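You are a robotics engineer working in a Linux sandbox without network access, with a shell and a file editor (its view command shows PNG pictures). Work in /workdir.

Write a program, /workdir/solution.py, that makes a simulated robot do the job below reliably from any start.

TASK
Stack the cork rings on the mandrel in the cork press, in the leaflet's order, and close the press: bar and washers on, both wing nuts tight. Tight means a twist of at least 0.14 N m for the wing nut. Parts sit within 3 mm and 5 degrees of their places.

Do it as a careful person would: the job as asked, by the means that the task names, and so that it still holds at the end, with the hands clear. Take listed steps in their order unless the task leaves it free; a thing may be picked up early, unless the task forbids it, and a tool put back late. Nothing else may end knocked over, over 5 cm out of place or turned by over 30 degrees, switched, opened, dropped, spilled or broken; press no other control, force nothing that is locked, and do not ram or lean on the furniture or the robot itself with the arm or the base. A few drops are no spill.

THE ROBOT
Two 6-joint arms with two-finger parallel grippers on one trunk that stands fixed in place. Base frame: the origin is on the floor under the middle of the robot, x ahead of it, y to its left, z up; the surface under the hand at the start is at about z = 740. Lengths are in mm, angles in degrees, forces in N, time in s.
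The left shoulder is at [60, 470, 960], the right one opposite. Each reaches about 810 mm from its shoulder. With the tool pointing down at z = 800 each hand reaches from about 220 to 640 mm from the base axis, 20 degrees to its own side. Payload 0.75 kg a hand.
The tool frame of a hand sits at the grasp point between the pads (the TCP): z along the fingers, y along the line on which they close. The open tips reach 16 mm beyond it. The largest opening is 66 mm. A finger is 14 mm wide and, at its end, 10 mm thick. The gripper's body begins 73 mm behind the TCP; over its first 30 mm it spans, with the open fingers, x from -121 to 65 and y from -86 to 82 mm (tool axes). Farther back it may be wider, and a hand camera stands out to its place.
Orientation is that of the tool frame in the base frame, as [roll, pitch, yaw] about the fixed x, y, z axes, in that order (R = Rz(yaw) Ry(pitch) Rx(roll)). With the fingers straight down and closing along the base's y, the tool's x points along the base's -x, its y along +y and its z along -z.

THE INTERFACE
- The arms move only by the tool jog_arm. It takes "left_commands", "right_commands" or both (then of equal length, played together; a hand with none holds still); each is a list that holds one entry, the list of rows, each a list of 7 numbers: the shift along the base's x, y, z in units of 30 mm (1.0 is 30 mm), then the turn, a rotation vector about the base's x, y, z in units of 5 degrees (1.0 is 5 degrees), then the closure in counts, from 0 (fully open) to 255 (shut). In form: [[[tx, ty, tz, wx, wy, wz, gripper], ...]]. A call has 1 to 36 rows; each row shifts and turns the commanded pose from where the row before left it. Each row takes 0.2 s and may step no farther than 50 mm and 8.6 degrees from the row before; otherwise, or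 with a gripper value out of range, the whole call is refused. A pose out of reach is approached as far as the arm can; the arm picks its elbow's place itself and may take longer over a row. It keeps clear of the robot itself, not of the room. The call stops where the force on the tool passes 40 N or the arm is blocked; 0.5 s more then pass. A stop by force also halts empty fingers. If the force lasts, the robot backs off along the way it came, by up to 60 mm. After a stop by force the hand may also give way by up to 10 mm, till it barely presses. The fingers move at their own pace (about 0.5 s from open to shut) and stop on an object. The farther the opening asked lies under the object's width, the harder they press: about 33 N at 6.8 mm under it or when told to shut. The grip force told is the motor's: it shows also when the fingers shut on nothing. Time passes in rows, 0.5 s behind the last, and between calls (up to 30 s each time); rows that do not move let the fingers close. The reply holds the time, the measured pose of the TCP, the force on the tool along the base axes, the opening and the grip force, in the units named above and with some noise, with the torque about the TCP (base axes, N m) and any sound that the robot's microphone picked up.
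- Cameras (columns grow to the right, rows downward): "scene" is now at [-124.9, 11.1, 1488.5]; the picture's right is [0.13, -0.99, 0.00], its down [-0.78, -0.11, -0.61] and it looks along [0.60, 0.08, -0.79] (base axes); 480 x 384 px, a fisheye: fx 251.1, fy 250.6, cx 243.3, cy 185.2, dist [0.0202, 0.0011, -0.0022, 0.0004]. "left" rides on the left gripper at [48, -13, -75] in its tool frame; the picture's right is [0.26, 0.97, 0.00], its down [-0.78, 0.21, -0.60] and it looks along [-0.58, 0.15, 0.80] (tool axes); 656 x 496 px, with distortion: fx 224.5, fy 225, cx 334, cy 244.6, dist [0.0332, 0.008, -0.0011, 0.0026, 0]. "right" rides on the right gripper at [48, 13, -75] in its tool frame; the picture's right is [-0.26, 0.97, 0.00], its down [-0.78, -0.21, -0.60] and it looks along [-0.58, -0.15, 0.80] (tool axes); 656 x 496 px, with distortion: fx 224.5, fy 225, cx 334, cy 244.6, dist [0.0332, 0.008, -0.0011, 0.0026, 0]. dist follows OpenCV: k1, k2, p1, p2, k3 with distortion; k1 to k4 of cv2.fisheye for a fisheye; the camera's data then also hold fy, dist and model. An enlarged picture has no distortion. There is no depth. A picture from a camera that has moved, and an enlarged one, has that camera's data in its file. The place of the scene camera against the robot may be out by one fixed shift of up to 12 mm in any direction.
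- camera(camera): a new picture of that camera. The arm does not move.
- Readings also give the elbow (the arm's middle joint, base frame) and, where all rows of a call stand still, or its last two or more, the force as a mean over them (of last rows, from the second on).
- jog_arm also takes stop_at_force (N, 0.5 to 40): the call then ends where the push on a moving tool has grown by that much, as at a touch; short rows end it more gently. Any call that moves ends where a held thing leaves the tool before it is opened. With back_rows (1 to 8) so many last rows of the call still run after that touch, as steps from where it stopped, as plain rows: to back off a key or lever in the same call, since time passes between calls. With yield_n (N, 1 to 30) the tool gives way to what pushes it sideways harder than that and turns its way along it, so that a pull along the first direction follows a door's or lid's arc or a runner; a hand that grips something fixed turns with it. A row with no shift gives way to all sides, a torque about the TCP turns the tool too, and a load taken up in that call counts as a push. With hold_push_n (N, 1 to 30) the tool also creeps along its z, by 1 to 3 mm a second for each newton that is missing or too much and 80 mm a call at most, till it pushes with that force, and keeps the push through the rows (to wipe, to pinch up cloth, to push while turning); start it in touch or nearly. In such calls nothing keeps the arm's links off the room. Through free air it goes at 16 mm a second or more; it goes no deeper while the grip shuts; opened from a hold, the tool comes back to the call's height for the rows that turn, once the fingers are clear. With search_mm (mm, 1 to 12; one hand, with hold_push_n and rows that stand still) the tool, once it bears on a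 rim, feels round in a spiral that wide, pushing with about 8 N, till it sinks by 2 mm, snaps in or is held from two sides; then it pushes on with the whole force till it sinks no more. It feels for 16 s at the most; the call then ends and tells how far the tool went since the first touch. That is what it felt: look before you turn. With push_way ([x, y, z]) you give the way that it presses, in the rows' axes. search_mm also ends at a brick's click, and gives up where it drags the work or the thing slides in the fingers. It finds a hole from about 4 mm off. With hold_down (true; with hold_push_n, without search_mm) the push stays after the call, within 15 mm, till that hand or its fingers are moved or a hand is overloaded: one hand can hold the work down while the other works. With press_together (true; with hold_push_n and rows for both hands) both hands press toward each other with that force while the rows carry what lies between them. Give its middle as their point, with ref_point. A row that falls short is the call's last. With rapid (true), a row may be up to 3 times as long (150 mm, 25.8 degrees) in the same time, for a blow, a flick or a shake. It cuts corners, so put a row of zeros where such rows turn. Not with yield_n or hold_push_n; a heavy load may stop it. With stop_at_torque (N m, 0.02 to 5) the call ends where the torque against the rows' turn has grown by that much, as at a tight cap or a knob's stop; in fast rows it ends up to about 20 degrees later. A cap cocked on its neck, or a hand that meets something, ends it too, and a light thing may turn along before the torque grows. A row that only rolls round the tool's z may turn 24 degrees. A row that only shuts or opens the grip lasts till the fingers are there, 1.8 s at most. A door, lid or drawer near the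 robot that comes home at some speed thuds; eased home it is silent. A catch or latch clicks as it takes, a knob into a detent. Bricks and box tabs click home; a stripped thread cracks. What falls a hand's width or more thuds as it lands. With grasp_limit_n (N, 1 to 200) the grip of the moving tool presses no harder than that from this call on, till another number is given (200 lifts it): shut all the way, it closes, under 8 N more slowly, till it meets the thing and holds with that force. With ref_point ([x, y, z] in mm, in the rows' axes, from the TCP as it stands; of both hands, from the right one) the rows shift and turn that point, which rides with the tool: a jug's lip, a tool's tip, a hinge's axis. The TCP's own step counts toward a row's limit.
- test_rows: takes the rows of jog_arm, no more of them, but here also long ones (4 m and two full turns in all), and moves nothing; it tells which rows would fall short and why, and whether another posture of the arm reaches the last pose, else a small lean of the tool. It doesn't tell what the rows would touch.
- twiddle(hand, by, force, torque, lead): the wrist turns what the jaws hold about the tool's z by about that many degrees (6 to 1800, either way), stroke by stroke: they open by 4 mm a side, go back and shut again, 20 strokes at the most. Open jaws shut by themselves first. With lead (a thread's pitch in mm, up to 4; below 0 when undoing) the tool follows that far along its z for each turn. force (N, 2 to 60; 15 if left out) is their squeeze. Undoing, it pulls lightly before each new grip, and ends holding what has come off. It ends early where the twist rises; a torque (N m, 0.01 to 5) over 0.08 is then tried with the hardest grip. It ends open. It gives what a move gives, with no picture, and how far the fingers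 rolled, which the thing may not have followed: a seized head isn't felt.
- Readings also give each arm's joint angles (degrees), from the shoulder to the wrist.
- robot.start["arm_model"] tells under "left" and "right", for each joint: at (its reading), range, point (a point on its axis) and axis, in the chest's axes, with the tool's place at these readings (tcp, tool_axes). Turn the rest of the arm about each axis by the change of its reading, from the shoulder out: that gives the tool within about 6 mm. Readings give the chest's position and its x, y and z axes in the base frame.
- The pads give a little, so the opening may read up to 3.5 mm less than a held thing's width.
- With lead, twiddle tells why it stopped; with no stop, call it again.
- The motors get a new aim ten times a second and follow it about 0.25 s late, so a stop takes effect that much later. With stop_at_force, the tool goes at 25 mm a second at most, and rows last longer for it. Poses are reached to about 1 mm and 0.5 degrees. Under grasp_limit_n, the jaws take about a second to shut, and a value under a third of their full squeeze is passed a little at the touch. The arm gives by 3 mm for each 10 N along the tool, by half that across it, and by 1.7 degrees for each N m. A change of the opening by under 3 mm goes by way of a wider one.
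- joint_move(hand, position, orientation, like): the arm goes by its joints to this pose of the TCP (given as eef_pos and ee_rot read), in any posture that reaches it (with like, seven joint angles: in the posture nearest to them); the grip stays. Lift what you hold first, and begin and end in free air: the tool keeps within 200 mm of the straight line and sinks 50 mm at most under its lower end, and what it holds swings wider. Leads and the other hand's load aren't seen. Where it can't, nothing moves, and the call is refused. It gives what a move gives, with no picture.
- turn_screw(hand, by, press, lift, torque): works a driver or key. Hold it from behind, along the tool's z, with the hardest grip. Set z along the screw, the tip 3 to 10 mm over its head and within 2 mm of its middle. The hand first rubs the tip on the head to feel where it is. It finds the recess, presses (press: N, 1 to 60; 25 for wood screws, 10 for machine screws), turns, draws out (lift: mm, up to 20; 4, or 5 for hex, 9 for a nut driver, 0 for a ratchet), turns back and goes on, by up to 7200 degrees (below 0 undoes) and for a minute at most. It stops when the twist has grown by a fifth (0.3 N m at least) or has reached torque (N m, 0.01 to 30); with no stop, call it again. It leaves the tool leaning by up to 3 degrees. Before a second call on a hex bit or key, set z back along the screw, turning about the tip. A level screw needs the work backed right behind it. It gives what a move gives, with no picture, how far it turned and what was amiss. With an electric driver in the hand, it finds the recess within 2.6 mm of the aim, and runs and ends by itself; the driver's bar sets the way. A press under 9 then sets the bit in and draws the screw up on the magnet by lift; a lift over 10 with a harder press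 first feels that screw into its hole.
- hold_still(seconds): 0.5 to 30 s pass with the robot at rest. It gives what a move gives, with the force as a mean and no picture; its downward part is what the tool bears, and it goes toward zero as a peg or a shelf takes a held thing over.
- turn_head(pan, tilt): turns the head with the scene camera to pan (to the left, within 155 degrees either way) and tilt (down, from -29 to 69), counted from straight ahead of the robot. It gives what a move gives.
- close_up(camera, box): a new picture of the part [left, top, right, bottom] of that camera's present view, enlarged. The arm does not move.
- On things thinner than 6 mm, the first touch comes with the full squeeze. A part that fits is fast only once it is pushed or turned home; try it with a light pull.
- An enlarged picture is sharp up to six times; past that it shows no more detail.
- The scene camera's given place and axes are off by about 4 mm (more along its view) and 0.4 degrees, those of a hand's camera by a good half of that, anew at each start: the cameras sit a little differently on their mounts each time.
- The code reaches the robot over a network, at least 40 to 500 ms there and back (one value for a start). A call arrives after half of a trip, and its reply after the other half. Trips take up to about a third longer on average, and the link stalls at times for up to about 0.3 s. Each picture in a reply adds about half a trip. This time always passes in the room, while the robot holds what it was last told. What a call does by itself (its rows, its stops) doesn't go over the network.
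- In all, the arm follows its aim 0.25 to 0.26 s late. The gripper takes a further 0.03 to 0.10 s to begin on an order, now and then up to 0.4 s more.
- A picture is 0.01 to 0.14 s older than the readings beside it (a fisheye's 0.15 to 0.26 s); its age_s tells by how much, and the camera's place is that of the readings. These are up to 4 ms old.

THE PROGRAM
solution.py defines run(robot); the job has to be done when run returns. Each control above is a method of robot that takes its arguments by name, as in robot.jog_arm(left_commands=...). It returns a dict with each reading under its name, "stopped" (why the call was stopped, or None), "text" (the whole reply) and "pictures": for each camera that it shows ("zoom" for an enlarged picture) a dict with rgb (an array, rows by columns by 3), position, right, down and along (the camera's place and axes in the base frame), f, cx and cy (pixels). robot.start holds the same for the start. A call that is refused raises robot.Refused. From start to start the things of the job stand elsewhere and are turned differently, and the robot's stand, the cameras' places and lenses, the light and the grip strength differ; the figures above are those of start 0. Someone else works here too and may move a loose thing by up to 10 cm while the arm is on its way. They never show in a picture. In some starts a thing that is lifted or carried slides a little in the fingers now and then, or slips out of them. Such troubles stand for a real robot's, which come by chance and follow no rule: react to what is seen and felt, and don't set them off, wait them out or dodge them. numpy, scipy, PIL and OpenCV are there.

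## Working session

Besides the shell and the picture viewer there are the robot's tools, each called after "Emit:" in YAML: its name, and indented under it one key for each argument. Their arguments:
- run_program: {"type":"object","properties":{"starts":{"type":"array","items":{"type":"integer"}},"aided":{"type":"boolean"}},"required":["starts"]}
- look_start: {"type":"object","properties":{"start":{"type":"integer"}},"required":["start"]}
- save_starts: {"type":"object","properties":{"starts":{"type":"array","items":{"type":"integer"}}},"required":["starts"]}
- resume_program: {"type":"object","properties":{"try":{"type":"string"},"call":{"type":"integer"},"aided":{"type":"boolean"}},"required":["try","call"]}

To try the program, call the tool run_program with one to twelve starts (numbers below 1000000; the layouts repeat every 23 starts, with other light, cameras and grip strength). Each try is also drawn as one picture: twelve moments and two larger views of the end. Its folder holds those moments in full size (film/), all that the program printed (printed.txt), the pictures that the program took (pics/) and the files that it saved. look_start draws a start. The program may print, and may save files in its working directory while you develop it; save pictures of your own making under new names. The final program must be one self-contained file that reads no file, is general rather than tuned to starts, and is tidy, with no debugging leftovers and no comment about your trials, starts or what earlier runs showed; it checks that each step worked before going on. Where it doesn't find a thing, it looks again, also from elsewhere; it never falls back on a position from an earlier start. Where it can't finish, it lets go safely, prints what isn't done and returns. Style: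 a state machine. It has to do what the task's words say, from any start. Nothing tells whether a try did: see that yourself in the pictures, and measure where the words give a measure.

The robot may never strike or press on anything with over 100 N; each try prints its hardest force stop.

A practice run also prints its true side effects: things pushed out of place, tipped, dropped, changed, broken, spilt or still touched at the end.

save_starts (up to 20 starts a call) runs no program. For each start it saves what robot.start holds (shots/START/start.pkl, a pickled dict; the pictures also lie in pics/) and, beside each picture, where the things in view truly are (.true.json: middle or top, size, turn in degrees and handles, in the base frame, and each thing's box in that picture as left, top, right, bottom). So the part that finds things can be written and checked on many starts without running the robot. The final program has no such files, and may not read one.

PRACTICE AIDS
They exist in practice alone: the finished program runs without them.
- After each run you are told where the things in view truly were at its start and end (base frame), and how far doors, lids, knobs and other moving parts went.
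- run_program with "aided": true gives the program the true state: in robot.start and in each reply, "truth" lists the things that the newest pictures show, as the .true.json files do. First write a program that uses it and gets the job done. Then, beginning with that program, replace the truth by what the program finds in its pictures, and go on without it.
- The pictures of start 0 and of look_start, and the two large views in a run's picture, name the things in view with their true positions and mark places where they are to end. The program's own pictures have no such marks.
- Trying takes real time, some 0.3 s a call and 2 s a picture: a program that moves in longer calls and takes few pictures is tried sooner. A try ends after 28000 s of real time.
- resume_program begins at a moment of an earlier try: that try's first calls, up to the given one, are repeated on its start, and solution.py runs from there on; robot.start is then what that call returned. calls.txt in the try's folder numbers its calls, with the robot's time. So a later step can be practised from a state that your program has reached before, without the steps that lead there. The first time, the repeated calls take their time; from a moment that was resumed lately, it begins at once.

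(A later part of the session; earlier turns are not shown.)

```bash
cd /workdir; cat src/f_arm.py
```

```text
# ---------------------------------------------------------------------------------------------
# One arm: its body, its motions and its camera.
# ---------------------------------------------------------------------------------------------

WIDEST, TIP = 66.0, 16.0


def block(xs, ys, zs):
    return Shape(1).box(xs, ys, zs, drawn=False).solids[0]


def finger_shape(side):
    """A finger in the tool's axes, with the inner edge of its tip at y = 0."""
    def section(back):
        xs, ys = (-1.5 - 0.357 * back, 8.5 + 0.193 * back), (0.101 * back - 0.1, min(1.6 + 0.451 * back, 26))
        return np.array([(xs[i], side * ys[k], TIP - back) for i, k in ((0, 0), (1, 0), (1, 1), (0, 1))])

    tip, near, pocket = section(0), section(22), np.array([2.25, side * 1.7, -1.74])
    shape = Shape(1.0).draw(segment(tip[0], tip[1], 0.8), *(segment(tip[k], near[k], 1) for k in range(3)),
                            *(segment(pocket, pocket + 0.6 * (near[k] - tip[k]), 1.3) for k in range(2)))
    shape.solids.append(Solid(np.concatenate([tip, section(54), section(72), section(72) - 17 * UP])))
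    return shape


FINGERS = {side: finger_shape(side) for side in (-1, 1)}
HAND_BODY = [block((-35, 30), (-84, 84), (-105, -73)), block((28, 65), (-30, 30), (-100, -73)),
             block((-121, -35), (-32, 32), (-160, -97)), block((-40, 35), (-45, 45), (-225, -105))]
FOREARM_BODY = block((-30, 30), (-35, 35), (0, FOREARM))


def fingers(tool, opening):
    return [shape.solids[0].at(tool @ frame([0, side * opening / 2, 0])) for side, shape in FINGERS.items()]


class Obstacles:
    """Solids to be kept clear of."""

    def __init__(self, solids):
        self.solids = solids
        self.low, self.high = (np.array([getattr(s, end) for s in self.solids]).reshape(-1, 3)
                               for end in ("low", "high"))

    def distance(self, solid, enough, heeded=True):
        """The solid's distance from the nearest of those heeded, up to enough."""
        near = (np.maximum(self.low - solid.high, solid.low - self.high) < enough).all(1) & heeded
        return min([enough, *(solid.gap(self.solids[k]) for k in np.flatnonzero(near))])

    def gap(self, solid, enough, floor=True):
        """The solid's distance from them and the table, up to enough; without floor, all under it is ignored."""
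        above = solid.low[2] - TABLE
        return min(above if floor or above < -1 else enough,
                   self.distance(solid, enough, floor | (self.high[:, 2] > solid.low[2] + 1)))

    def finger_room(self, tool, opening, enough=20, floor=True):
        return min(self.gap(solid, enough, floor) for solid in fingers(tool, opening))

    def body_room(self, side, tool, enough=25):
        forearm = FOREARM_BODY.at(links(side, solve(side, tool))[1])
        return min(self.gap(solid, enough) for solid in (forearm, *(solid.at(tool) for solid in HAND_BODY)))

    def room(self, side, tool, opening, enough):
        return self.finger_room(tool, opening, enough), self.body_room(side, tool, enough)


# The robot's platform, and the other arm when it is parked.
OWN_BODY = {side: Obstacles([block((-200, 190), (-700, 700), (600, 835)),
                             block((-60, 170), (-350 * sign, -560 * sign), (835, 1300)),
                             block((-100, 360), (-350 * sign, -560 * sign), (1060, 1450))])
            for side, sign in SIDES.items()}


def cramped(side, q, least=6):
    """Whether the arm would come so near to the robot's own body that it refuses to move."""
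    _, fore, tool = links(side, q)
    body = (FOREARM_BODY.at(fore), *(solid.at(tool) for solid in HAND_BODY), *fingers(tool, WIDEST))
    return any(OWN_BODY[side].distance(solid, least) < least for solid in body)


def effort(side, q):
    """What a posture costs; infinite if the arm can't take it."""
    cost = strain(q)
    return np.inf if cost < np.inf and cramped(side, q) else cost


class Arm:
    """Moves one hand to true poses. The joints stick, so their slack is tracked and taken up."""

    SLACK = np.array([0.12, 0.95, 0.4, 0.1, 0.13, 0.13])
    SAG = np.array([2.5, 5, 6, 6, 5, 6])   # the most that a free joint rests off its command
    FREE, PRESSING = 5, 7                  # the most bearing in free air, and the least that is sure to be a touch

    def __init__(self, robot, side):
        self.robot, self.side = robot, side
        self.read(robot.start)
        self.lens = View.of(robot.start["pictures"][side])
        self.calibration = Calibration(side, inverse(forward(side, self.q)) @ self.lens.pose)
        self.aim = forward(side, self.q)   # the commanded pose
        self.slack, self.closure = np.zeros(6), 0
        self.mounted = False               # whether the camera's place on the hand is known
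        self.load, self.width = None, 0    # the thing in the fingers, in the tool's frame, and its width there

    def read(self, reply):
        self.angles = reply[f"{self.side}_joint angles"]
        self.q = np.array(self.angles, float)[[0, 1, 3, 4, 5, 6]]
        self.q[[0, 3, 5]] *= -SIDES[self.side]
        self.opening, self.squeeze = reply[f"{self.side}_opening"], reply[f"{self.side}_finger_force"]
        self.force = np.array(reply.get(f"{self.side}_mean force", reply[f"{self.side}_wrist_force"]))
        self.torque = np.array(reply[f"{self.side}_ft_torque"])
        self.stopped = reply.get("stopped")

    @property
    def pose(self):
        return self.calibration.tool(self.q)

    @property
    def held(self):
        """The thing in the fingers, in the base frame."""
        return Thing(self.load.kind, self.pose @ self.load.pose)

    @property
    def holding(self):
        return self.load is not None and max(self.width - 4, 0.8) < self.opening < self.width + 1.5

    @property
    def bearing(self):
        """The downward push that the shoulder's motor gives, its friction included, in N."""
        upper, _, tool = links(self.side, self.q)
        arm = (tool[:3, 3] - upper[:3, 3]) / 1000
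        return -(np.cross(arm, self.force) + self.torque) @ upper[:3, 1] / np.hypot(*arm[:2])

    def jog(self, steps, **options):
        """Play steps (shift in mm, turn in degrees) of the commanded pose; tells whether all were played."""
        rows = [[*map(float, np.divide(step, [30, 30, 30, 5, 5, 5])), self.closure] for step in steps]
        for lot in np.array_split(np.arange(len(rows)), -(-len(rows) // 36)):
            self.read(self.robot.jog_arm(**{f"{self.side}_commands": [[rows[k] for k in lot]]}, **options))
            if self.stopped:
                self.aim, self.slack = forward(self.side, self.q), np.zeros(6)
                return False
            for k in lot:
                self.aim = nudged(self.aim, steps[k])
        return True

    def anchor(self):
        """In free air, command the aim outright: from then on it is known exactly, until a stop."""
        angles = Rotation.from_matrix(self.aim[:3, :3]).as_euler("xyz", degrees=True)
        self.read(self.robot.joint_move(hand=self.side, position=self.aim[:3, 3].tolist(),
                                        orientation=angles.tolist(), like=list(self.angles)))

    def relax(self):
        """Bring the commands to the middle of the joints' slack, where the arm doesn't creep."""
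        middle = forward(self.side, solve(self.side, self.aim) - self.slack)
        self.jog([difference(middle, self.aim)])
        self.slack = np.zeros(6)

    def roll(self, angle, pace=23, **options):
        """Turn the last joint alone, by about pace degrees a row."""
        count = int(abs(angle) / pace) + 1
        return self.jog([np.r_[0, 0, 0, self.aim[:3, 2] * angle / count]] * count, **options)

    def follow(self, postures, rest=2, touch=False, **options):
        """Go through these postures, one to a row, each joint's command leading it by its slack.

        With touch the shoulder keeps what it has fallen behind, and so presses a little harder each time.
        """
        start, lead, aim, steps = self.q, self.slack, self.aim, []
        sag = np.clip(wrap(solve(self.side, aim) - start - lead), -self.SAG, self.SAG)
        low, high = -self.SLACK, self.SLACK.copy()
        if touch:
            high[1] = max(high[1], lead[1])
        for before, posture in zip([start, *postures], postures):
            lead = np.clip(lead + 25 * (posture - before), low, high)
            last, aim = aim, forward(self.side, posture + sag + lead)
            step = difference(aim, last)
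            parts = int(max(np.linalg.norm(step[:3]) / 48, np.linalg.norm(step[3:]) / 8.4)) + 1
            steps += [step / parts] * parts
        done = self.jog(steps + [np.zeros(6)] * rest, **options)
        if done:
            behind = lead + postures[-1] - self.q
            moved = np.abs(self.q - start) > 0.25
            self.slack = behind if touch else np.where(moved, lead, np.clip(behind, -self.SLACK, self.SLACK))
            record(self, start, postures, lead, touch)
        return done

    @staticmethod
    def eased(count):
        share = np.arange(1, count + 1) / count
        return 0.3 * share + 0.7 * share * share * (3 - 2 * share)

    def swing_to(self, q, pace=30):
        """Go straight in joint space, by about pace mm a row."""
        way = difference(forward(self.side, q), forward(self.side, self.q))
        length = max(np.linalg.norm(way[:3]), 5 * np.linalg.norm(way[3:]), 3 * np.abs(q - self.q).max())
        return self.follow([self.q + share * (q - self.q) for share in self.eased(int(length / pace) + 2)])

    def glide(self, pose, pace=8, **options):
        """Go straight to a true tool pose, by about pace mm a row."""
        start, goal = forward(self.side, self.q), forward(self.side, self.calibration.joints(pose))
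        way = difference(goal, start)
        count = int(max(np.linalg.norm(way[:3]), 3 * np.linalg.norm(way[3:])) / pace) + 1
        shares = np.arange(1, count + 1) / count if options else self.eased(count)
        return self.follow([solve(self.side, nudged(start, share * way)) for share in shares], **options)

    def levers(self, point, rise):
        """The joint changes for a unit nudge of a point of the hand, sparing the sticky joints."""
        def travel(q):
            return difference(forward(self.side, q) @ frame(point), forward(self.side, self.q) @ frame(point))

        yaw = 8 if self.load and self.load.kind == "bar" else 1
        weights = np.array([10, 10, 10 * rise, 1, 1, yaw])[:, None]
        free = [0, 1, 3, 4, 5] if rise else [0, 3, 4, 5]
        slope = jacobian(travel, self.q, np.full(6, 0.01))[1][:, free] * weights
        change = np.zeros((6, 6))
        change[free] = np.linalg.solve(slope.T @ slope + 0.3 * np.eye(len(free)), (slope * weights).T)
        return change

    def fall(self, point):
        """How a point of the hand moves for each degree that the shoulder alone lowers it."""
        return apply(self.calibration.tool(self.q + np.eye(6)[1]), point) - apply(self.pose, point)

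    def sink(self, nudge, point, press=0):
        """Nudge a point of the hand softly downward, wrist first; the shoulder then presses so many mm farther."""
        change = self.levers(point, True) @ nudge
        down = np.eye(6)[1] * max(change[1] - press / self.fall(point)[2], 0)
        change[1] = 0
        return self.follow([self.q + change + share * down for share in np.linspace(0, 1, int(down[1] / 0.25) + 2)],
                           touch=True)

    def set_down(self, pose, point):
        """From just above, bring a point of the hand down on what lies under its place in that pose."""
        return self.sink(np.r_[apply(pose, point) - apply(self.pose, point), 0, 0, 0], point, 7)

    def rub(self, pose):
        """Go straight to a true tool pose, pressing down lightly all the way."""
        start, goal = self.q, self.calibration.joints(pose)
        count = int(span(pose[:3, 3], self.pose[:3, 3]) / 4) + 2
        return self.follow([start + share * (goal - start) + np.eye(6)[1] for share in np.linspace(0, 1, count)])

    def settle(self, pose, point=(0, 0, 0), level=0.5, height=1.0, tries=8):
        """Bring the hand to a true pose, with that point of it to within level and height mm, unless it touches."""
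        for _ in range(tries):
            miss = difference(pose @ frame(point), self.pose @ frame(point))
            if np.linalg.norm(miss[:3]) > 4 or np.linalg.norm(miss[3:]) > 1.6:
                done = self.glide(pose, 5)
            elif np.hypot(*miss[:2]) > level or abs(miss[2]) > height:
                done = self.follow([self.q + self.levers(point, abs(miss[2]) > 0.6 * height) @ miss])
            else:
                return True
            if not done or self.bearing > self.PRESSING:
                return False
        return np.linalg.norm(miss[:3]) < 2 * (level + height)

    def grip(self, opening, **options):
        """Set the fingers' opening; 0 shuts them on whatever is between them."""
        self.closure = int(round(255 * np.clip(1 - opening / WIDEST, 0, 1)))
        return self.jog([np.zeros(6)] * 4, **options)

    def clear_way(self, a, b, ends, obstacles, margin):
        """Whether the hand and its load keep clear from posture a to b; near the ends, less room will do."""
        length = 8 * np.abs(b - a)[:3].max() + 3 * np.abs(b - a)[3:].max()
        for share in np.linspace(0, 1, int(length / min(15, 2 * margin)) + 2):
            q = a + share * (b - a)
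            tool = self.calibration.tool(q)
            need = min(margin, 0.25 * min(np.linalg.norm(tool[:3, 3] - end) for end in ends) - 2)
            load = Thing(self.load.kind, tool @ self.load.pose).solids if self.load else []
            if (min(*obstacles.room(self.side, tool, self.opening, margin),
                    *(obstacles.gap(solid, margin) for solid in load)) < need
                    or cramped(self.side, q, min(need + 2, 8))):
                return False
        return True

    def raised(self, q, z, drawn_in=0):
        """A posture like q with the tool at least at the height z, drawn in as far as that takes."""
        tool = forward(self.side, q)
        inward = unit((shoulder(self.side) - tool[:3, 3]) * [1, 1, 0])
        for back in range(drawn_in, 300, 20):
            above = solve(self.side, shifted(tool, max(z - tool[2, 3], 0) * UP + back * inward))
            if above[2] > JOINT_LOW[2] + 5:
                break
        if np.abs(above - q)[[3, 5]].max() > 60:
            above[[3, 5]] = q[[3, 5]]
        return np.clip(above, JOINT_LOW, JOINT_HIGH)

    def lifts(self, q):
        """Ways from a posture up into free air: none, straight up, or first to one side."""
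        ways = [[self.raised(q, z, back)] for z in (830, 900, 990, 1060, 1130) for back in (0, 100)]
        for way in range(0, 360, 30):
            aside = solve(self.side, shifted(forward(self.side, q), rot_z(way) @ [90, 0, 40]))
            if strain(aside, 2) < np.inf and np.abs(aside - q).max() < 45:
                ways.append([aside, self.raised(aside, 1020)])
        return [[]] + ways

    def route(self, goal, obstacles):
        """The shortest of a few ways up, over and down to the goal posture that keeps clear."""
        ends = [self.calibration.tool(q)[:3, 3] for q in (self.q, goal)]

        @cache
        def clear(a, b, margin):
            return self.clear_way(np.array(a), np.array(b), ends, obstacles, margin)

        def length(way):
            return np.linalg.norm(np.diff(way, axis=0) * [1, 1, 1, 0.4, 0.4, 0.3], axis=1).sum() + 5 * len(way)

        ways = sorted(([self.q, *up, *down[::-1], goal] for up, down in product(self.lifts(self.q), self.lifts(goal))),
                      key=length)
        for margin in (25, 12, 5):
            for way in ways:
                legs = [(tuple(a), tuple(b)) for a, b in zip(way, way[1:])]
                if all(clear(*leg, margin) for leg in (legs[-1], *legs)):
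                    return way[1:]
        return None

    def travel(self, pose, obstacles):
        """Go to a true tool pose through free air, halting shortly before it; tells whether the hand got there."""
        way = self.route(self.calibration.joints(pose), obstacles)
        if way is None:
            return False
        before = [self.q, *way][-2]
        if np.abs(way[-1] - before).max() > 25:
            way.insert(-1, 0.2 * before + 0.8 * way[-1])
        if not all(self.swing_to(q, 22 if self.load else 30) for q in way):
            return False
        return self.off(pose) < 4 or self.off(pose) < 45 and self.glide(pose) and self.off(pose) < 10

    def off(self, pose):
        return np.linalg.norm(pose[:3, 3] - self.pose[:3, 3])

    def look(self, points=None, border=0):
        """A picture from the hand: wide, or enlarged to hold these points and border mm round them."""
        self.lens.pose = self.calibration.camera(self.q)
        if points is None:
            view = View.of(self.robot.camera(camera=self.side)["pictures"][self.side])
        else:
            pixels, size = self.lens.project(points), np.array(self.lens.rgb.shape[1::-1])
            extent = np.ptp(pixels, axis=0) + 2 * border * self.lens.scale(np.mean(points, 0))
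            half = size / 2 * np.clip((extent / size).max(), 1 / 5, 0.8)
            middle = np.clip((pixels.min(0) + pixels.max(0)) / 2, half, size - half)
            box = [int(round(value)) for value in (*(middle - half), *(middle + half))]
            view = View.of(self.robot.close_up(camera=self.side, box=box)["pictures"]["zoom"])
        view.pose = self.lens.pose
        view.blinds = fingers(self.pose, self.opening) + (self.held.solids if self.load and points is None else [])
        return view

    def find_fingers(self):
        """Learn how the camera sits on the hand from how it sees the fingertips."""
        items, offsets = [], []
        for opening in (26, WIDEST):
            self.grip(opening)
            view = self.look(apply(self.pose, [[0, -opening / 2, 0], [0, opening / 2, 0]]), 22)
            view.pose, view.blinds = self.calibration.mount, []
            items += [(view, shape) for shape in FINGERS.values()]
            offsets += [frame([0, side * self.opening / 2, 0]) for side in FINGERS]
        return self.calibration.register_mount(items, offsets)
```

```bash
cd /workdir; cat src/g_plan.py
```

```text
# ---------------------------------------------------------------------------------------------
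# Choosing how to take a part, how to set it down and where to look from.
# ---------------------------------------------------------------------------------------------

CORNER = np.array([8.5, 0, TIP])   # the fingertips' corner on the camera's side
ALL_ROUND = tuple(range(0, 360, 10))


@dataclass(frozen=True)
class Hold:
    """A way to hold a part."""
    kind: str
    tilt: float               # of the fingers from the part's axis
    price: float              # what speaks against it
    width: float
    height: float             # of the fingertips' corner over the part's underside
    turns: tuple = ALL_ROUND  # about the part's axis
    aside: float = 0          # how far from the axis, toward the wrist
    firm: bool = True         # whether it will do for fitting the part

    def grip(self, turn=None, higher=0):
        """The tool's pose in the part's frame."""
        lift, axes, size = self.height + higher, pointing(0, self.tilt), HEIGHT[self.kind]
        behind = min(-5 * axes[0, 0], 0.35 * abs(size - lift) / math.tan(math.radians(max(self.tilt, 1))))
        return (frame(axes=rot_z(self.turns[0] if turn is None else turn))
                @ frame([-behind - self.aside, 0, lift - size / 2] - axes @ CORNER, axes))

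    def levels(self, part):
        """What it costs to take the part so much higher up than the hold says."""
        return {-2.5: 0, 0: 0.5} if part.kind == "washer" and part.tilt > 6 else LEVELS[part.kind]

    def skews(self, part):
        """By how much the shutting fingers may turn the part."""
        return (0, -15, 15, -30, 30, -42, 42) if part.kind == "nut" and self.width < 20 and part.tilt < 10 else (0,)


class Pinch(Hold):
    """A nut that lies on its side, held by the tips of its wings; the tilt is from the vertical."""

    def grip(self, turn=None, higher=0):
        return (frame(9.55 * UP, ON_SIDE["nut"][:3, :3].T @ pointing(turn, self.tilt))
                @ frame([-3.5 - 3.9 * math.sin(math.radians(self.tilt)), 0, -12.7]))

    def levels(self, part):
        return {0: 0}


def holds(kind, prices, *more):
    return [Hold(kind, tilt, price, *more) for tilt, price in prices.items()]


RING_TILTS = {0: 0.2, 15: 0, 25: 0, 34: 0.1, 43: 0.4, 49: 0.8, 58: 1.5}
HOLDS = {
    "mandrel": holds("mandrel", {25: 0.2, 35: 0, 43: 0, 55: 0.2, 70: 0.6}, 6.3, 50),
    "bar": (holds("bar", {0: 0, 12: 0, 24: 0.1, 34: 0.3, 43: 0.7}, 30, 3, (-90, 90))
            + holds("bar", {12: 0.9, 24: 0.9, 34: 1.0, 43: 1.4}, 30, 3, (-90, 90), 25)
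            + holds("bar", {0: 1.5, 15: 1.5, 30: 1.5, 43: 1.8}, 30, 3, (-90, 90), 55, False)
            + holds("bar", {0: 1.5, 15: 1.5, 30: 1.5}, 30, 3, (-90, 90), -55, False)),
    "washer": holds("washer", {0: 0, 10: 0.1, 20: 0.4, 30: 1.0, 40: 2.0}, 23.8, 0),
    "nut": (holds("nut", {0: 0, 10: 0.1, 20: 0.3, 30: 0.8, 40: 1.3, 49: 2}, 14.8, 1.2, (0, 180))
            + holds("nut", {0: 1.2, 15: 1.2, 30: 1.2, 43: 1.5}, 3.4, 9.5, (0, 180), 10, False)
            + holds("nut", {0: 1.5, 15: 1.5, 30: 1.5, 43: 1.8}, 37.4, 9, (-90, 90), 0, False)),
    **{kind: holds(kind, RING_TILTS, 31.7, 2 if HEIGHT[kind] > 10 else 0.7) for kind in RINGS}}
# Pinches in which a nut can be set upright, and those in which it can only be laid down another way round.
RIGHTING = [Pinch("nut", tilt, price, 37.4, 0, (turn,), 0, False)
            for turn, tilt, price in ((90, 50, 0), (90, 46, 0.5), (-90, -42, 0.2), (-90, -38, 0.6))]
SHIFTING = [Pinch("nut", tilt, 0, 37.4, 0, (-90, 90), 0, False) for tilt in (-20, 0, 20, 40)]
LEVELS = {"mandrel": {0: 0}, "washer": {0: 0}, "nut": {0: 0, 3: 0.5}, "bar": {0: 0, 3: 0.5, 6.5: 1.1},
          **{kind: {0: 0, 3: 0.5, 6.5: 1.3} if HEIGHT[kind] > 10 else {0: 0, 1.5: 0.4, 3: 1} for kind in RINGS}}
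ON_SIDE = {"nut": frame(8.6 * UP, rot([120, 0, 0])), "mandrel": frame(ROD * UP, rot_y(90))}


@dataclass(frozen=True, eq=False)
class Seat:
    """Where a part is to be put, and how far above that it meets its rod or hole, if any."""
    pose: np.ndarray
    depth: float = 0
    turns: tuple = ALL_ROUND

    def at(self, height, turn=0):
        return self.pose @ frame(height * UP, rot_z(turn))

    def moved(self, motion):
        return Seat(motion @ self.pose, self.depth, self.turns)


@dataclass(frozen=True, eq=False)
class Carry:
    """Taking a part to its seat in the press or, failing that, to a handier spot on the table."""
    arm: Arm
    part: Thing
    hold: Hold
    grip: np.ndarray   # the tool's pose in the part's frame, as it is held
    skew: float        # by how much the shutting fingers turn the part
    opening: float
    grounded: bool     # whether the fingertips have to touch what the part lies on
    seat: Seat = None

    @property
    def key(self):
        return self.arm.side, self.hold

    def tool(self, part):
        return part.pose @ frame(axes=rot_z(self.skew)) @ self.grip

    def room(self, part, obstacles):
        """How much room the open fingers have as they close in on the part."""
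        return min(obstacles.finger_room(approach(part.kind, self.tool(part), share), self.opening, floor=False)
                   for share in (0, 0.3))


@dataclass(frozen=True, eq=False)
class Drag:
    """Drawing a part along the table by a corner of the shut fingertips, set in its bore."""
    arm: Arm
    part: Thing
    axes: np.ndarray
    shift: np.ndarray = None
    key, opening = "drag", 0

    def tool(self, part):
        return frame(apply(part.pose, HEIGHT[part.kind] / 2 * UP) - self.axes @ CORNER, self.axes)


def backed(tool, distance):
    return tool @ frame(-distance * UP)


def approach(kind, tool, share=1):
    """The tool's pose before it closes in on a part."""
    if kind == "mandrel":
        return backed(tool, 45 * share)
    return shifted(tool, 35 * share * unit(UP - tool[2, 1] * tool[:3, 1]))


def finger_cost(room):
    return np.inf if room < 0.5 else 2 * np.exp(-room / 2.5)


def body_cost(room):
    return np.inf if room < 4 else 4 * np.exp(-room / 7)


def cheapest(options, extra=lambda option: 0):
    """The best of (cost, option) pairs, once the dear extra cost is added: (cost, option)."""
    best = (np.inf, None)
    for cost, option in sorted(options, key=itemgetter(0)):
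        if cost >= best[0]:
            break
        best = min(best, (cost + extra(option), option), key=itemgetter(0))
    return best


def best_posture(arm, options, extra):
    """The best of (price, tool pose, option) triples, with the arm's strain and the extra cost: (cost, option)."""
    def rest(item):
        least, tool, option = item
        cost = effort(arm.side, arm.calibration.joints(tool, 1)) - least
        return cost + extra(tool, option) if cost < np.inf else cost

    cost, item = cheapest([(price + least, (least, tool, option)) for price, tool, option in options
                           for least in [strain(solve(arm.side, tool), 7)]], rest)
    return cost, item and item[2]


def plan_pick(arm, part, hold, obstacles):
    """The best way for this arm to take the part in that hold: (cost, grasp)."""
    if span(part.place, shoulder(arm.side)) > 830:
        return np.inf, None
    grasps = {}

    def extra(tool, choice):
        turn, skew = choice
        start = approach(part.kind, tool)
        cost = body_cost(min(obstacles.body_room(arm.side, pose) for pose in (tool, start)))
        if cost + effort(arm.side, arm.calibration.joints(start, 1)) == np.inf:
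            return np.inf
        width = max(hold.width, 30 * math.sin(math.radians(abs(skew))) + 4 * bool(skew))
        more, grasps[choice] = cheapest(
            [(price + 0.2 * (7 - play), Carry(arm, part, hold, hold.grip(turn, higher), skew, width + 2 * play,
                                              hold.height + higher == 0))
             for higher, price in hold.levels(part).items() for play in (7, 4, 2.5)],
            lambda grasp: finger_cost(grasp.room(part, obstacles)))
        return cost + more

    options = [((skew / 36) ** 2, part.pose @ hold.grip(turn + skew), (turn, skew))
               for turn in hold.turns for skew in hold.skews(part)]
    cost, choice = best_posture(arm, [option for option in options if option[1][2, 2] < -0.5], extra)
    return cost, grasps.get(choice)


def released(width):
    """The fingers' opening when they have let go of a part of that width."""
    return width + (11 if width > 25 else 16)


def descent(side, hold, grip, seat, turn, obstacles):
    """How near to its seat the hand can bring the part, and what that costs: (cost, height)."""
    best, crowding = (np.inf, None), 0
    for height in np.linspace(seat.depth, 0, math.ceil(seat.depth / 12) + 1):
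        tool = seat.at(height, turn) @ grip
        room = obstacles.finger_room(tool, released(hold.width), floor=False) - 3 * (hold.kind in RINGS)
        crowding = max(crowding, finger_cost(room) + body_cost(obstacles.body_room(side, tool)))
        cost = crowding + effort(side, solve(side, tool)) / 4
        if cost == np.inf:
            break
        if height == 0 or hold.kind in RINGS and height < seat.depth:
            best = min(best, (cost + (height / 80) ** 2, height))
    return best


def plan_place(arm, hold, grip, seat, obstacles):
    """The best turn about its axis with which to bring the part to its seat: (cost, turn)."""
    return best_posture(arm, [(0, seat.at(seat.depth + 20 * bool(seat.depth), turn) @ grip, turn) for turn in seat.turns],
                        lambda _, turn: descent(arm.side, hold, grip, seat, turn, obstacles)[0])


def laid(kind, grip, spot):
    """The grip as it counts for laying a part on a spot: if the hand is too low, the part leans and drops flat."""
    excess = angle_between(grip[:3, 2], -UP) - (48 if grip[2, 0] < 0 else 38)
    if excess < 3 or spot.pose[2, 2] < 0.5:
        return grip
    lean = frame(axes=rot(excess * unit(np.cross(grip[:3, 2], -UP))))
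    lowest = min(solid.low[2] for solid in Thing(kind, lean).solids)
    return shifted(lean @ grip, -(lowest + HEIGHT[kind] / 2) * UP)


def hand_cost(arm, tool, opening, obstacles):
    return finger_cost(obstacles.finger_room(tool, opening)) + body_cost(obstacles.body_room(arm.side, tool))


def plan_hook(arm, part, obstacles):
    """The best way for this arm to set its fingertips in the part's bore: (cost, drag)."""
    drags = [Drag(arm, part, pointing(azimuth, tilt) @ rot_z(roll)) for azimuth in ALL_ROUND
             for tilt in range(20, 51, 5) for roll in range(-75, 76, 15)]
    return best_posture(arm, [(2 * np.exp(drag.axes[2, 0] / 0.2), drag.tool(part), drag) for drag in drags],
                        lambda tool, _: max(hand_cost(arm, shifted(tool, up * UP), 0, obstacles) for up in (0, 35)))


def plan_look(arm, point, distance, obstacles):
    """The best tool pose from which to see a point that far ahead of the fingers: (cost, pose)."""
    around = point + circle(12, 4 * UP, 6)[:, 0]

    def extra(pose, _):
        eye = (pose @ arm.calibration.mount)[:3, 3]
        hidden = np.any([solid.hides(eye, around) for solid in obstacles.solids if solid.high[2] > TABLE + 20], 0)
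        return body_cost(min(obstacles.room(arm.side, pose, WIDEST, 40)) - 10) + 6 * hidden.mean()

    poses = [backed(frame(point, pointing(azimuth, tilt)), distance)
             for azimuth in ALL_ROUND[::3] for tilt in (0, 15, 30, 45)]
    return best_posture(arm, [(1 + pose[2, 2], pose, pose) for pose in poses], extra)


def on_side(part):
    return part.kind == "nut" and part.tilt > 60


def variants(part):
    """The frames in which a part may be taken: a round one with its y level, a lying one from either end."""
    if part.kind == "bar":
        poses = [max((part.pose @ frame(axes=rot_y(turn)) for turn in (0, 180)), key=lambda pose: pose[2, 2])]
    elif part.kind == "nut":
        poses = [part.pose @ frame(axes=rot_z(180 * (on_side(part) and part.pose[2, 1] < 0)))]
    else:
        poses = [part.pose @ frame(axes=rot_y(turn)) for turn in (0, 180)[:1 + (part.tilt > 60)]]
        poses = [pose @ frame(axes=rot_z(heading(pose[2, :2]))) for pose in poses]
    return [Thing(part.kind, pose, part.score) for pose in poses]


# ---------------------------------------------------------------------------------------------
# What is known of the table and of the things on it, and the moves that this allows.
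# ---------------------------------------------------------------------------------------------

ORDER = ("mandrel", "burl", "burl", "red", "plain", "plain", "plain", "green", "plain", "plain", "plain",
         "red", "burl", "bar", "washer", "washer", "nut", "nut")
ROD_TOP = BLOCK_TOP - HOLE_DEPTH + HEIGHT["mandrel"]
RELAY_PRICE, DRAG_PRICE = 1.0, 2.0


class Bench:
    def __init__(self, outline, fixtures, loose):
        self.outline, self.fixtures, self.loose, self.placed = outline, fixtures, loose, []
        self.press = fixtures[0]
        left, right = max(outline[:, 1].max(), 660), min(outline[:, 1].min(), -660)
        self.walls = [block((-200, 900), ys, (TABLE, 1500)) for ys in ((right - 200, right), (left, left + 200))]
        self.failures = Counter()   # of each kind of move, since the last part was fitted
        self.phantoms = []          # parts that weren't there when the hand came for them
        self.unsure = []            # a part that was let go of in the press and hasn't been seen there yet

    @property
    def things(self):
        return self.fixtures + self.placed + self.unsure + self.loose

    @property
    def kind(self):
        return ORDER[len(self.placed)]

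    @property
    def candidates(self):
        return [part for part in self.loose if part.kind == self.kind]

    @property
    def missing(self):
        return list((Counter(ORDER) - Counter(thing.kind for thing in self.placed + self.loose)).elements())

    def others(self, part):
        return [thing for thing in self.things if span(thing.place, part.place) > 0.01]

    def forget(self, part):
        self.loose = [thing for thing in self.loose if span(thing.place, part.place) > 0.01]

    def note(self, part):
        """Take in a part that a hand has seen, set down on what is under it; gives it as noted."""
        pose = part.pose if part.tilt > 4 else frame(part.place, swing(part.pose[:3, 2], UP) @ part.pose[:3, :3])
        self.loose.append(rested(Thing(part.kind, pose, part.score), part.place + UP, solids_of(self.things), 3, 3))
        return self.loose[-1]

    def disproved(self, part):
        return sum(t.kind == part.kind and span(t.place, part.place) < 6 for t in self.phantoms) > (part.score > 0.7)

    def update(self, found):
        """Take in a new survey; of the parts that it doesn't show, keep as many as are lacking."""
        old, self.loose = self.loose, [part for part in found if not self.disproved(part)]
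        for part in old:
            if part.kind in self.missing and all(span(part.place, thing.place) > 15 for thing in self.loose):
                self.loose.append(part)

    def flat(self, kind, point):
        """A part lying flat under that point."""
        return rested(Thing(kind, frame([*point[:2], TABLE + 12])), np.r_[point[:2], 2000], solids_of(self.fixtures))

    def likely_places(self, hints):
        """Where to look for missing parts: at the hints, in the scene camera's blind spots, then all round."""
        board = next((thing for thing in self.fixtures if thing.kind == "parts board"), self.press)
        stand = apply(board.pose, STAND)
        first = [*hints[:1], *apply(self.press.pose, [[55, -50, 0], [55, 50, 0]]), stand + 35 * unit(stand * [1, 1, 0]),
                 *hints[1:4]]
        middle = (board.place + first[0]) / 2
        return ([np.r_[point[:2], TABLE + 4] for point in first]
                + sorted((point + 4 * UP for point in self.grid(45, 10)
                          if min(span(point, shoulder(side)) for side in SIDES) < 740), key=lambda p: span(p, middle)))

    def obstacles(self, but=None):
        return Obstacles(solids_of(self.others(but) if but else self.things) + self.walls)

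    def inside(self, point):
        """How far that point is from the table's edges."""
        return cv2.pointPolygonTest(np.float32(self.outline[:, :2]), (float(point[0]), float(point[1])), True)

    def grid(self, step, border):
        points = [np.array([x, y, TABLE]) for x in range(260, 720, step) for y in range(-750, 751, step)]
        return [point for point in points if self.inside(point) > border]

    def seats(self):
        """Where the next part may go."""
        kind = self.kind
        level = BLOCK_TOP + sum(HEIGHT[thing.kind] for thing in self.placed if thing.kind in (*RINGS, "bar"))
        level += {"mandrel": -HOLE_DEPTH, "nut": HEIGHT["washer"]}.get(kind, 0)
        mouth = BLOCK_TOP if kind == "mandrel" else ROD_TOP if kind in RINGS else STUD_TOP
        poses = [self.press.pose @ frame([0, y, level + HEIGHT[kind] / 2]) for y in (-STUD_Y, STUD_Y)]
        if kind not in ("washer", "nut"):
            poses = [self.press.pose @ frame((level + HEIGHT[kind] / 2) * UP)]
        elif self.placed[-1].kind == kind:
            poses = [max(poses, key=lambda pose: span(pose[:3, 3], self.placed[-1].place))]
        return [Seat(pose, mouth - level, (0, 180) if kind == "bar" else ALL_ROUND) for pose in poses]

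    def spots(self, kind, arm, lying=False):
        """Free spots on the table for a part, upright or on its side, from the handiest for this arm on."""
        obstacles, spots = self.obstacles(), []
        rest = ON_SIDE[kind] if lying else frame(HEIGHT[kind] / 2 * UP)
        period, ahead, turns = ((360, 90, (0,)) if kind == "nut" and lying else
                                {"nut": (180, 0, (0, 180)), "bar": (180, 90, (0, 180)),
                                 "mandrel": (360, 180, ALL_ROUND)}.get(kind, (1, 0, ALL_ROUND)))
        for point in self.grid(30, 50):
            way = point - shoulder(arm.side)
            distance = np.hypot(*way[:2])
            for yaw in range(0, period, 30) if distance < 640 else ():
                pose = frame(point, rot_z(yaw)) @ rest
                room = obstacles.gap(Thing(kind, shifted(pose, UP)).solids[0], 50, floor=False)
                if room > (30 if kind == "nut" else 15):
                    spots.append((((distance - 500) / 120) ** 2 + abs(point[1]) / 200 + (50 - room) / 20
                                  + (wrap(heading(way) - yaw - ahead, period) / 60) ** 2, Seat(pose, 0, turns)))
        return [seat for _, seat in sorted(spots, key=itemgetter(0))]

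    def price(self, arm, hold):
        return hold.price + 1.5 * self.failures[arm.side, hold]

    def servings(self, arms):
        """What it costs each arm to bring the next part to each seat in each hold: (cost, (arm, hold, seat))."""
        obstacles = self.obstacles()
        options = [(self.price(arm, hold) + plan_place(arm, hold, hold.grip(), seat, obstacles)[0], (arm, hold, seat))
                   for arm in arms for hold in HOLDS[self.kind] if hold.firm for seat in self.seats()]
        return [option for option in options if option[0] < np.inf]

    def grasps(self, arms, part, ways=None):
        """The best grasp for each arm and each way to hold the part: (cost, grasp)."""
        obstacles, ways = self.obstacles(part), ways or (RIGHTING if on_side(part) else HOLDS[part.kind])
        return [(cost + self.price(arm, hold), grasp) for arm in arms for hold in ways
                for variant in variants(part) for cost, grasp in [plan_pick(arm, variant, hold, obstacles)] if grasp]

    def direct(self, parts, servings):
        """The cheapest way to bring one of the parts straight to the press: (cost, carry)."""
        carries = {}

        def extra(option):
            part, (arm, hold, seat) = option
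            cost, grasp = plan_pick(arm, part, hold, self.obstacles(part))
            carries[option] = grasp and replace(grasp, seat=seat)
            return cost

        parts = [variant for part in parts for variant in variants(part)]
        cost, option = cheapest([(cost, (part, serving)) for cost, serving in servings for part in parts], extra)
        return cost, carries.get(option)

    def relay(self, grasps, spots, onward):
        """The cheapest way to carry a part, in one of the grasps, to one of the spots: (cost, carry)."""
        carries = []

        def laying(grasp):
            grip = laid(grasp.part.kind, grasp.grip, spot)
            return plan_place(grasp.arm, grasp.hold, grip, spot, self.obstacles(grasp.part))[0]

        for rank, spot in enumerate(spots[:150] if grasps else ()):
            if rank > 5 and cheapest(carries)[1]:
                break
            cost, grasp = cheapest(grasps, laying)
            if grasp:
                carries.append((RELAY_PRICE + cost + onward(Thing(grasp.part.kind, spot.pose)), replace(grasp, seat=spot)))
        return cheapest(carries)

    def turn_about(self, arms, nut):
        """The cheapest way to lay a nut, still on its side, so that it can be set upright: (cost, carry)."""
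        grasps = self.grasps(arms, nut, SHIFTING)
        spots = self.spots("nut", cheapest(grasps)[1].arm, True) if grasps else []
        cost, carry = self.relay(grasps, spots, lambda moved: cheapest(self.grasps(arms, moved))[0])
        return cost + RELAY_PRICE + 4, carry

    def drag(self, arms, part):
        """The cheapest way to draw a part to where it can be taken: (cost, drag)."""
        obstacles, options = self.obstacles(part), []
        for arm in arms if part.kind not in ("mandrel", "bar") and part.tilt < 42 else ():
            cost, hook = plan_hook(arm, part, obstacles)
            for way in range(0, 360, 20) if hook else ():
                for length in range(10, 151, 10):
                    shift = length * rot_z(way)[:, 0]
                    tool, moved = shifted(hook.tool(part), shift), Thing(part.kind, shifted(part.pose, shift + UP / 2))
                    if (effort(arm.side, arm.calibration.joints(tool, 1)) + hand_cost(arm, tool, 0, obstacles) == np.inf
                            or obstacles.gap(moved.solids[0], 5, floor=False) < min(length / 10 - 2, 4)
                            or self.inside(moved.place) < 40):
                        break
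                    if length % 30 == 0:
                        options.append((cost + length / 150, Drag(arm, part, hook.axes, shift)))

        def onward(drag):
            moved = self.flat(part.kind, part.place + drag.shift)
            return cheapest([(hold.price, (arm, hold)) for arm in arms for hold in HOLDS[part.kind]],
                            lambda way: plan_pick(way[0], moved, way[1], obstacles)[0])[0]

        cost, drag = cheapest(options, onward)
        return cost + DRAG_PRICE + 2 * (part.kind == "nut") + self.failures[Drag.key], drag

    def next_move(self, arms, busy):
        """The best Carry or Drag for the part whose turn it is, or None; the busy arm is preferred."""
        parts = self.candidates
        servings = [(cost + 0.3 * (serving[0] is not busy), serving) for cost, serving in self.servings(arms)]
        if not servings:
            return None
        least, (server, _, _) = cheapest(servings)
        moves = [self.direct(parts, servings)]
        if cheapest(moves)[0] > least + 2:
            grasps = [grasp for part in parts for grasp in self.grasps(arms, part)]
            moves.append(self.relay(grasps, self.spots(self.kind, server), lambda part: self.direct([part], servings)[0]))
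        for part in parts:
            if cheapest(moves)[0] > least + 5:
                cost, move = (self.turn_about if on_side(part) else self.drag)(arms, part)
                moves.append((cost + least, move))
        log('move', self.kind, cheapest(moves)[0], np.array([m[0] for m in moves]), least)
        return cheapest(moves)[1]
```

```bash
cd /workdir; cat src/h_hand.py
```

```text
# ---------------------------------------------------------------------------------------------
# Close work, guided by the hand's own camera.
# ---------------------------------------------------------------------------------------------

PAD = np.array([3.5, 0, 14.0])   # the middle between the fingertips
HOVER = 18
EXTENT = {"mandrel": 22, "bar": 85, "nut": 22, "washer": 15, **dict.fromkeys(RINGS, 20)}
SURE = 0.42                      # the score from which a close-up counts as showing a part


def underside(thing):
    return apply(thing.pose, -HEIGHT[thing.kind] / 2 * UP)


def sight(arm, part, reach, solids):
    """What a close-up shows of a part that is expected within reach mm."""
    if part.kind == "mandrel" and part.tilt < 20:
        view = arm.look([part.place - 65 * UP], EXTENT[part.kind] + reach)
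        found = best_match(view, "stand", [frame(part.place)], reach, [4, 4, 1, 0.2, 0.2, 0], ())[1]
    else:
        view = arm.look([part.place], EXTENT[part.kind] + reach)
        found = best_match(view, part.kind, [part.pose], reach, [4, 4, 2, 3, 3, 6], solids)[1]
        if found.score < SURE + 0.15 and part.kind not in ("bar", "mandrel"):
            other = recognise(view, part.kind, part.place, reach + 4, solids)
            found = other if other.score > found.score + 0.05 else found
    pose = found.pose
    if part.kind not in ("bar", "nut"):
        pose = frame(found.place, swing(part.pose[:3, 2], found.pose[:3, 2]) @ part.pose[:3, :3])
    log('sight', part.kind, found.score, difference(pose, part.pose), found.place, found.tilt)
    shot(view, [found], 'sight')
    return Thing(part.kind, pose, found.score)


def inspect(arm, view):
    """Refit the part in the fingers to a picture from the hand."""
    held, blinds = arm.held, fingers(arm.pose, arm.opening)
    view.blinds, pad = blinds, arm.pose @ frame(PAD)

    def turned(x):
        return pad @ nudged(np.eye(4), x) @ inverse(pad) @ held.pose

    if held.kind == "mandrel":
        def place(x):
            return [turned(np.r_[0, x[1], 0, x[2:], 0]) @ frame((x[0] + slid) * UP)]

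        best = Thing(held.kind, held.pose, -1)
        for slid in (0, -3, 3, -6, -9, 6, -12, -15):
            fit = snap([(view, held.shape)], place, [2, 0.4, 1, 0.3], (14, 9, 6, 4, 3, 2))
            best = max(best, Thing(held.kind, place(fit.x)[0], fit.score), key=lambda thing: thing.score)
            if best.score > 0.8:
                break
    else:
        sigma = [2, 2, 2, 4, 4, 3]
        best = best_match(view, held.kind, [held.pose], 4, sigma, ())[1]
        if best.score < 0.55:
            guesses = [turned([0, 0, 0, 0, pivot, 0]) for pivot in range(-48, 49, 8)]
            best = max(best, best_match(view, held.kind, guesses, 8, sigma, ())[1], key=lambda thing: thing.score)
    log('inspect', best.score, difference(inverse(arm.pose) @ best.pose, arm.load.pose), arm.opening)
    if best.score > 0.3:
        arm.load = Thing(held.kind, inverse(arm.pose) @ best.pose, best.score)
    view.blinds = blinds + arm.held.solids
    return best.score > 0.3


def find_mouth(view, kind, expected):
    """The hole, or the top of the rod or stud, that a part of this kind has to meet."""
    if kind == "mandrel":
        shape, reach, sigma = SHAPES["hole"], 3, [0.3, 0.3, 0.3, 0, 0, 0]
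    elif kind in RINGS:
        shape, reach, sigma = SHAPES["rod top"], 7, [2, 2, 0.05, 1, 1, 0]
    else:
        shape, reach, sigma = SHAPES["stud top"], 2, [1, 1, 0.05, 0.1, 0.1, 0]
    pose = frame(view.hit(view.project(slide(view, shape, frame(expected), reach)[1][:3, 3]), expected[2]))
    fit, pose = fit_pose([view], shape, pose, sigma, (6, 4, 3, 2))
    log('mouth', fit.score, fit.count, pose[:3, 3] - expected)
    return pose[:3, 3] if fit.score > 0.3 and span(pose[:3, 3], expected) < 8 else expected


def enter(arm, mouth, axes, depth, push):
    """Ease the held part's underside down through the mouth by depth mm; tells whether it went in."""
    foot, stalled = underside(arm.load), 0
    arc = arm.fall(foot) / -arm.fall(foot)[2]
    arm.glide(frame(mouth - 7 * arc + HEIGHT[arm.load.kind] / 2 * UP, axes) @ inverse(arm.load.pose), 6)
    log('  near', underside(arm.held) - mouth, arm.bearing)
    for step in range(12):
        offset = underside(arm.held) - mouth
        height, miss = offset[2], np.linalg.norm(offset + offset[2] * arc)
        if height < -depth or not arm.holding or arm.stopped or stalled > 18 or arm.bearing > (push if stalled else 8):
            break
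        if height < -1.5:
            aim = (height - 6) * UP
        elif height > 5.5 or height > 2 and miss > 0.8 and step < 4:
            aim = -3 * arc
        else:
            aim = (4 - min(height, 0)) * arc
        arm.sink(np.r_[aim - offset, rotvec(axes @ arm.held.pose[:3, :3].T)], foot)
        reached = (underside(arm.held) - mouth)[2]
        stalled = max(stalled + reached - aim[2] - (height - reached), 0) if reached < 2 else 0
        log('  sink', aim[2], '->', underside(arm.held) - mouth, 'miss', (underside(arm.held) - mouth + reached * arc)[:2], arm.bearing, stalled)
    return arm.holding and (underside(arm.held) - mouth)[2] < -depth


def learn_from_touch(arm, mouth):
    """The mandrel's foot rests beside its hole, so a picture tells just where it is in the hand."""
    view = arm.look([mouth], 22)
    if inspect(arm, view):
        foot = view.hit(view.project(underside(arm.held)), mouth[2])
        log('touch', foot - underside(arm.held), foot - mouth)
        shot(view, [arm.held], 'touch')
        if 1.2 < span(foot, mouth) < 15:
            foot, old, axis = apply(inverse(arm.pose), foot), underside(arm.load), arm.load.pose[:3, 2]
            new = unit(old + axis * ((PAD - old) @ axis) - foot)
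            arm.load = Thing("mandrel", frame(foot + HEIGHT["mandrel"] / 2 * new,
                                              swing(axis, new) @ arm.load.pose[:3, :3]))


def start_thread(arm):
    """Turn the held nut a little on its stud; tells whether it then withstands a light pull."""
    foot = underside(arm.load)
    for _ in range(3):
        arm.sink(np.array([0, 0, -1.0, 0, 0, -11]), foot)
    height = underside(arm.held)[2]
    lift = np.eye(6)[1] * (arm.slack[1] + 2.4)
    arm.follow([arm.q - share * lift + np.eye(6)[1] * arm.slack[1] for share in (0.5, 1)], touch=True)
    rise = underside(arm.held)[2] - height
    log('pull', rise, arm.bearing, arm.slack)
    return arm.holding and rise < 4.5


def sight_fitted(arm, part, solids):
    """What a close-up shows of a part in the press; a nut may be turned any way."""
    if part.kind == "nut":
        view = arm.look([part.place], 30)
        guesses = [part.pose @ frame(axes=rot_z(yaw)) for yaw in range(0, 180, 10)]
        found = best_match(view, "nut", guesses, 4, [2, 2, 2, 2, 2, 8], (), 6)[1]
    else:
        view = arm.look([underside(part) + HOLE_DEPTH * (part.kind == "mandrel") * UP], EXTENT[part.kind] + 15)
        found = best_match(view, part.kind, [part.pose], 5, [2, 2, 2, 2, 2, 3], solids)[1]
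    log('fitted', part.kind, found.score, found.place - part.place, found.place[2], found.tilt, wrap(heading(found.pose[:3, 0]), 180))
    shot(view, [found], 'fitted')
    return found


# ---------------------------------------------------------------------------------------------
# Turning a wing nut: the half-open fingers stand astride its wings, like a fork, and the wrist rolls.
# ---------------------------------------------------------------------------------------------

FORK_SHUT, FORK_OPEN = 20, 46   # the fingers' openings astride the wings and clear of them
BACKLASH = 44                   # how far the fork rolls before it meets the wings
STROKE_END = 120                # the wrist's roll at the end of a stroke
WRIST_STIFFNESS = 0.084         # N m for each degree that the wrist's roll falls behind its command


def fork_pose(nut, axes, roll=0):
    """The tool's pose with the fingertips on either side of the nut's wings."""
    return frame(nut.place + 2.5 * UP, axes @ rot_z(roll)) @ frame(-TIP * UP)


def plan_fork(arm, nut, obstacles):
    """The best axes for this arm's hand to turn the nut with: (cost, axes)."""
    def crowding(_, axes):
        return max(body_cost(obstacles.body_room(arm.side, fork_pose(nut, axes, roll))) for roll in range(-90, 121, 30))

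    stances = [((tilt / 20) ** 2, pointing(heading(nut.place - shoulder(arm.side)), tilt)) for tilt in range(0, 36, 3)]
    return best_posture(arm, [(price, backed(fork_pose(nut, axes), 15), axes) for price, axes in stances], crowding)


def straddle(arm, nut, axes):
    """Set the fork astride the nut's wings; gives the wrist's roll at which it will meet them, or None."""
    def along_wings():
        return arm.q[5] + heading(nut.pose[:3, 0] @ arm.pose[:3, :3])

    def miss():
        return apply(arm.pose, TIP * UP) - apply(fork_pose(nut, axes), TIP * UP)

    wings = wrap(along_wings() + 30, 180) - 30
    arm.roll(max(wings, -100) - arm.q[5])
    if np.hypot(*miss()[:2]) > 1.8 or abs(miss()[2]) > 2.5:
        arm.settle(fork_pose(nut, axes, heading(arm.pose[:3, 0] @ axes)), TIP * UP, 0.8, 1.2)
        arm.relax()
    log('fork', wings, arm.q, miss(), arm.bearing)
    if np.linalg.norm(miss()) > 5 or arm.stopped or not arm.grip(FORK_SHUT) or arm.opening > FORK_SHUT + 3:
        return None
    return wings + BACKLASH


def wind(arm, contact, most):
    """Roll the fork on from before its contact, step by step, till the twist is that great; gives the twist."""
    def lag():
        return wrap(solve(arm.side, arm.aim) - arm.q)[5]

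    arm.roll(contact - 14 - arm.q[5], 12)
    free, twist = lag(), 0
    while arm.q[5] < STROKE_END and twist < most and arm.roll(2 if twist > 0.1 else 6, 4):
        twist = (lag() - free) * WRIST_STIFFNESS
        log('  twist', arm.q[5], twist, free, arm.torque @ arm.pose[:3, 2], arm.opening)
    return twist
```

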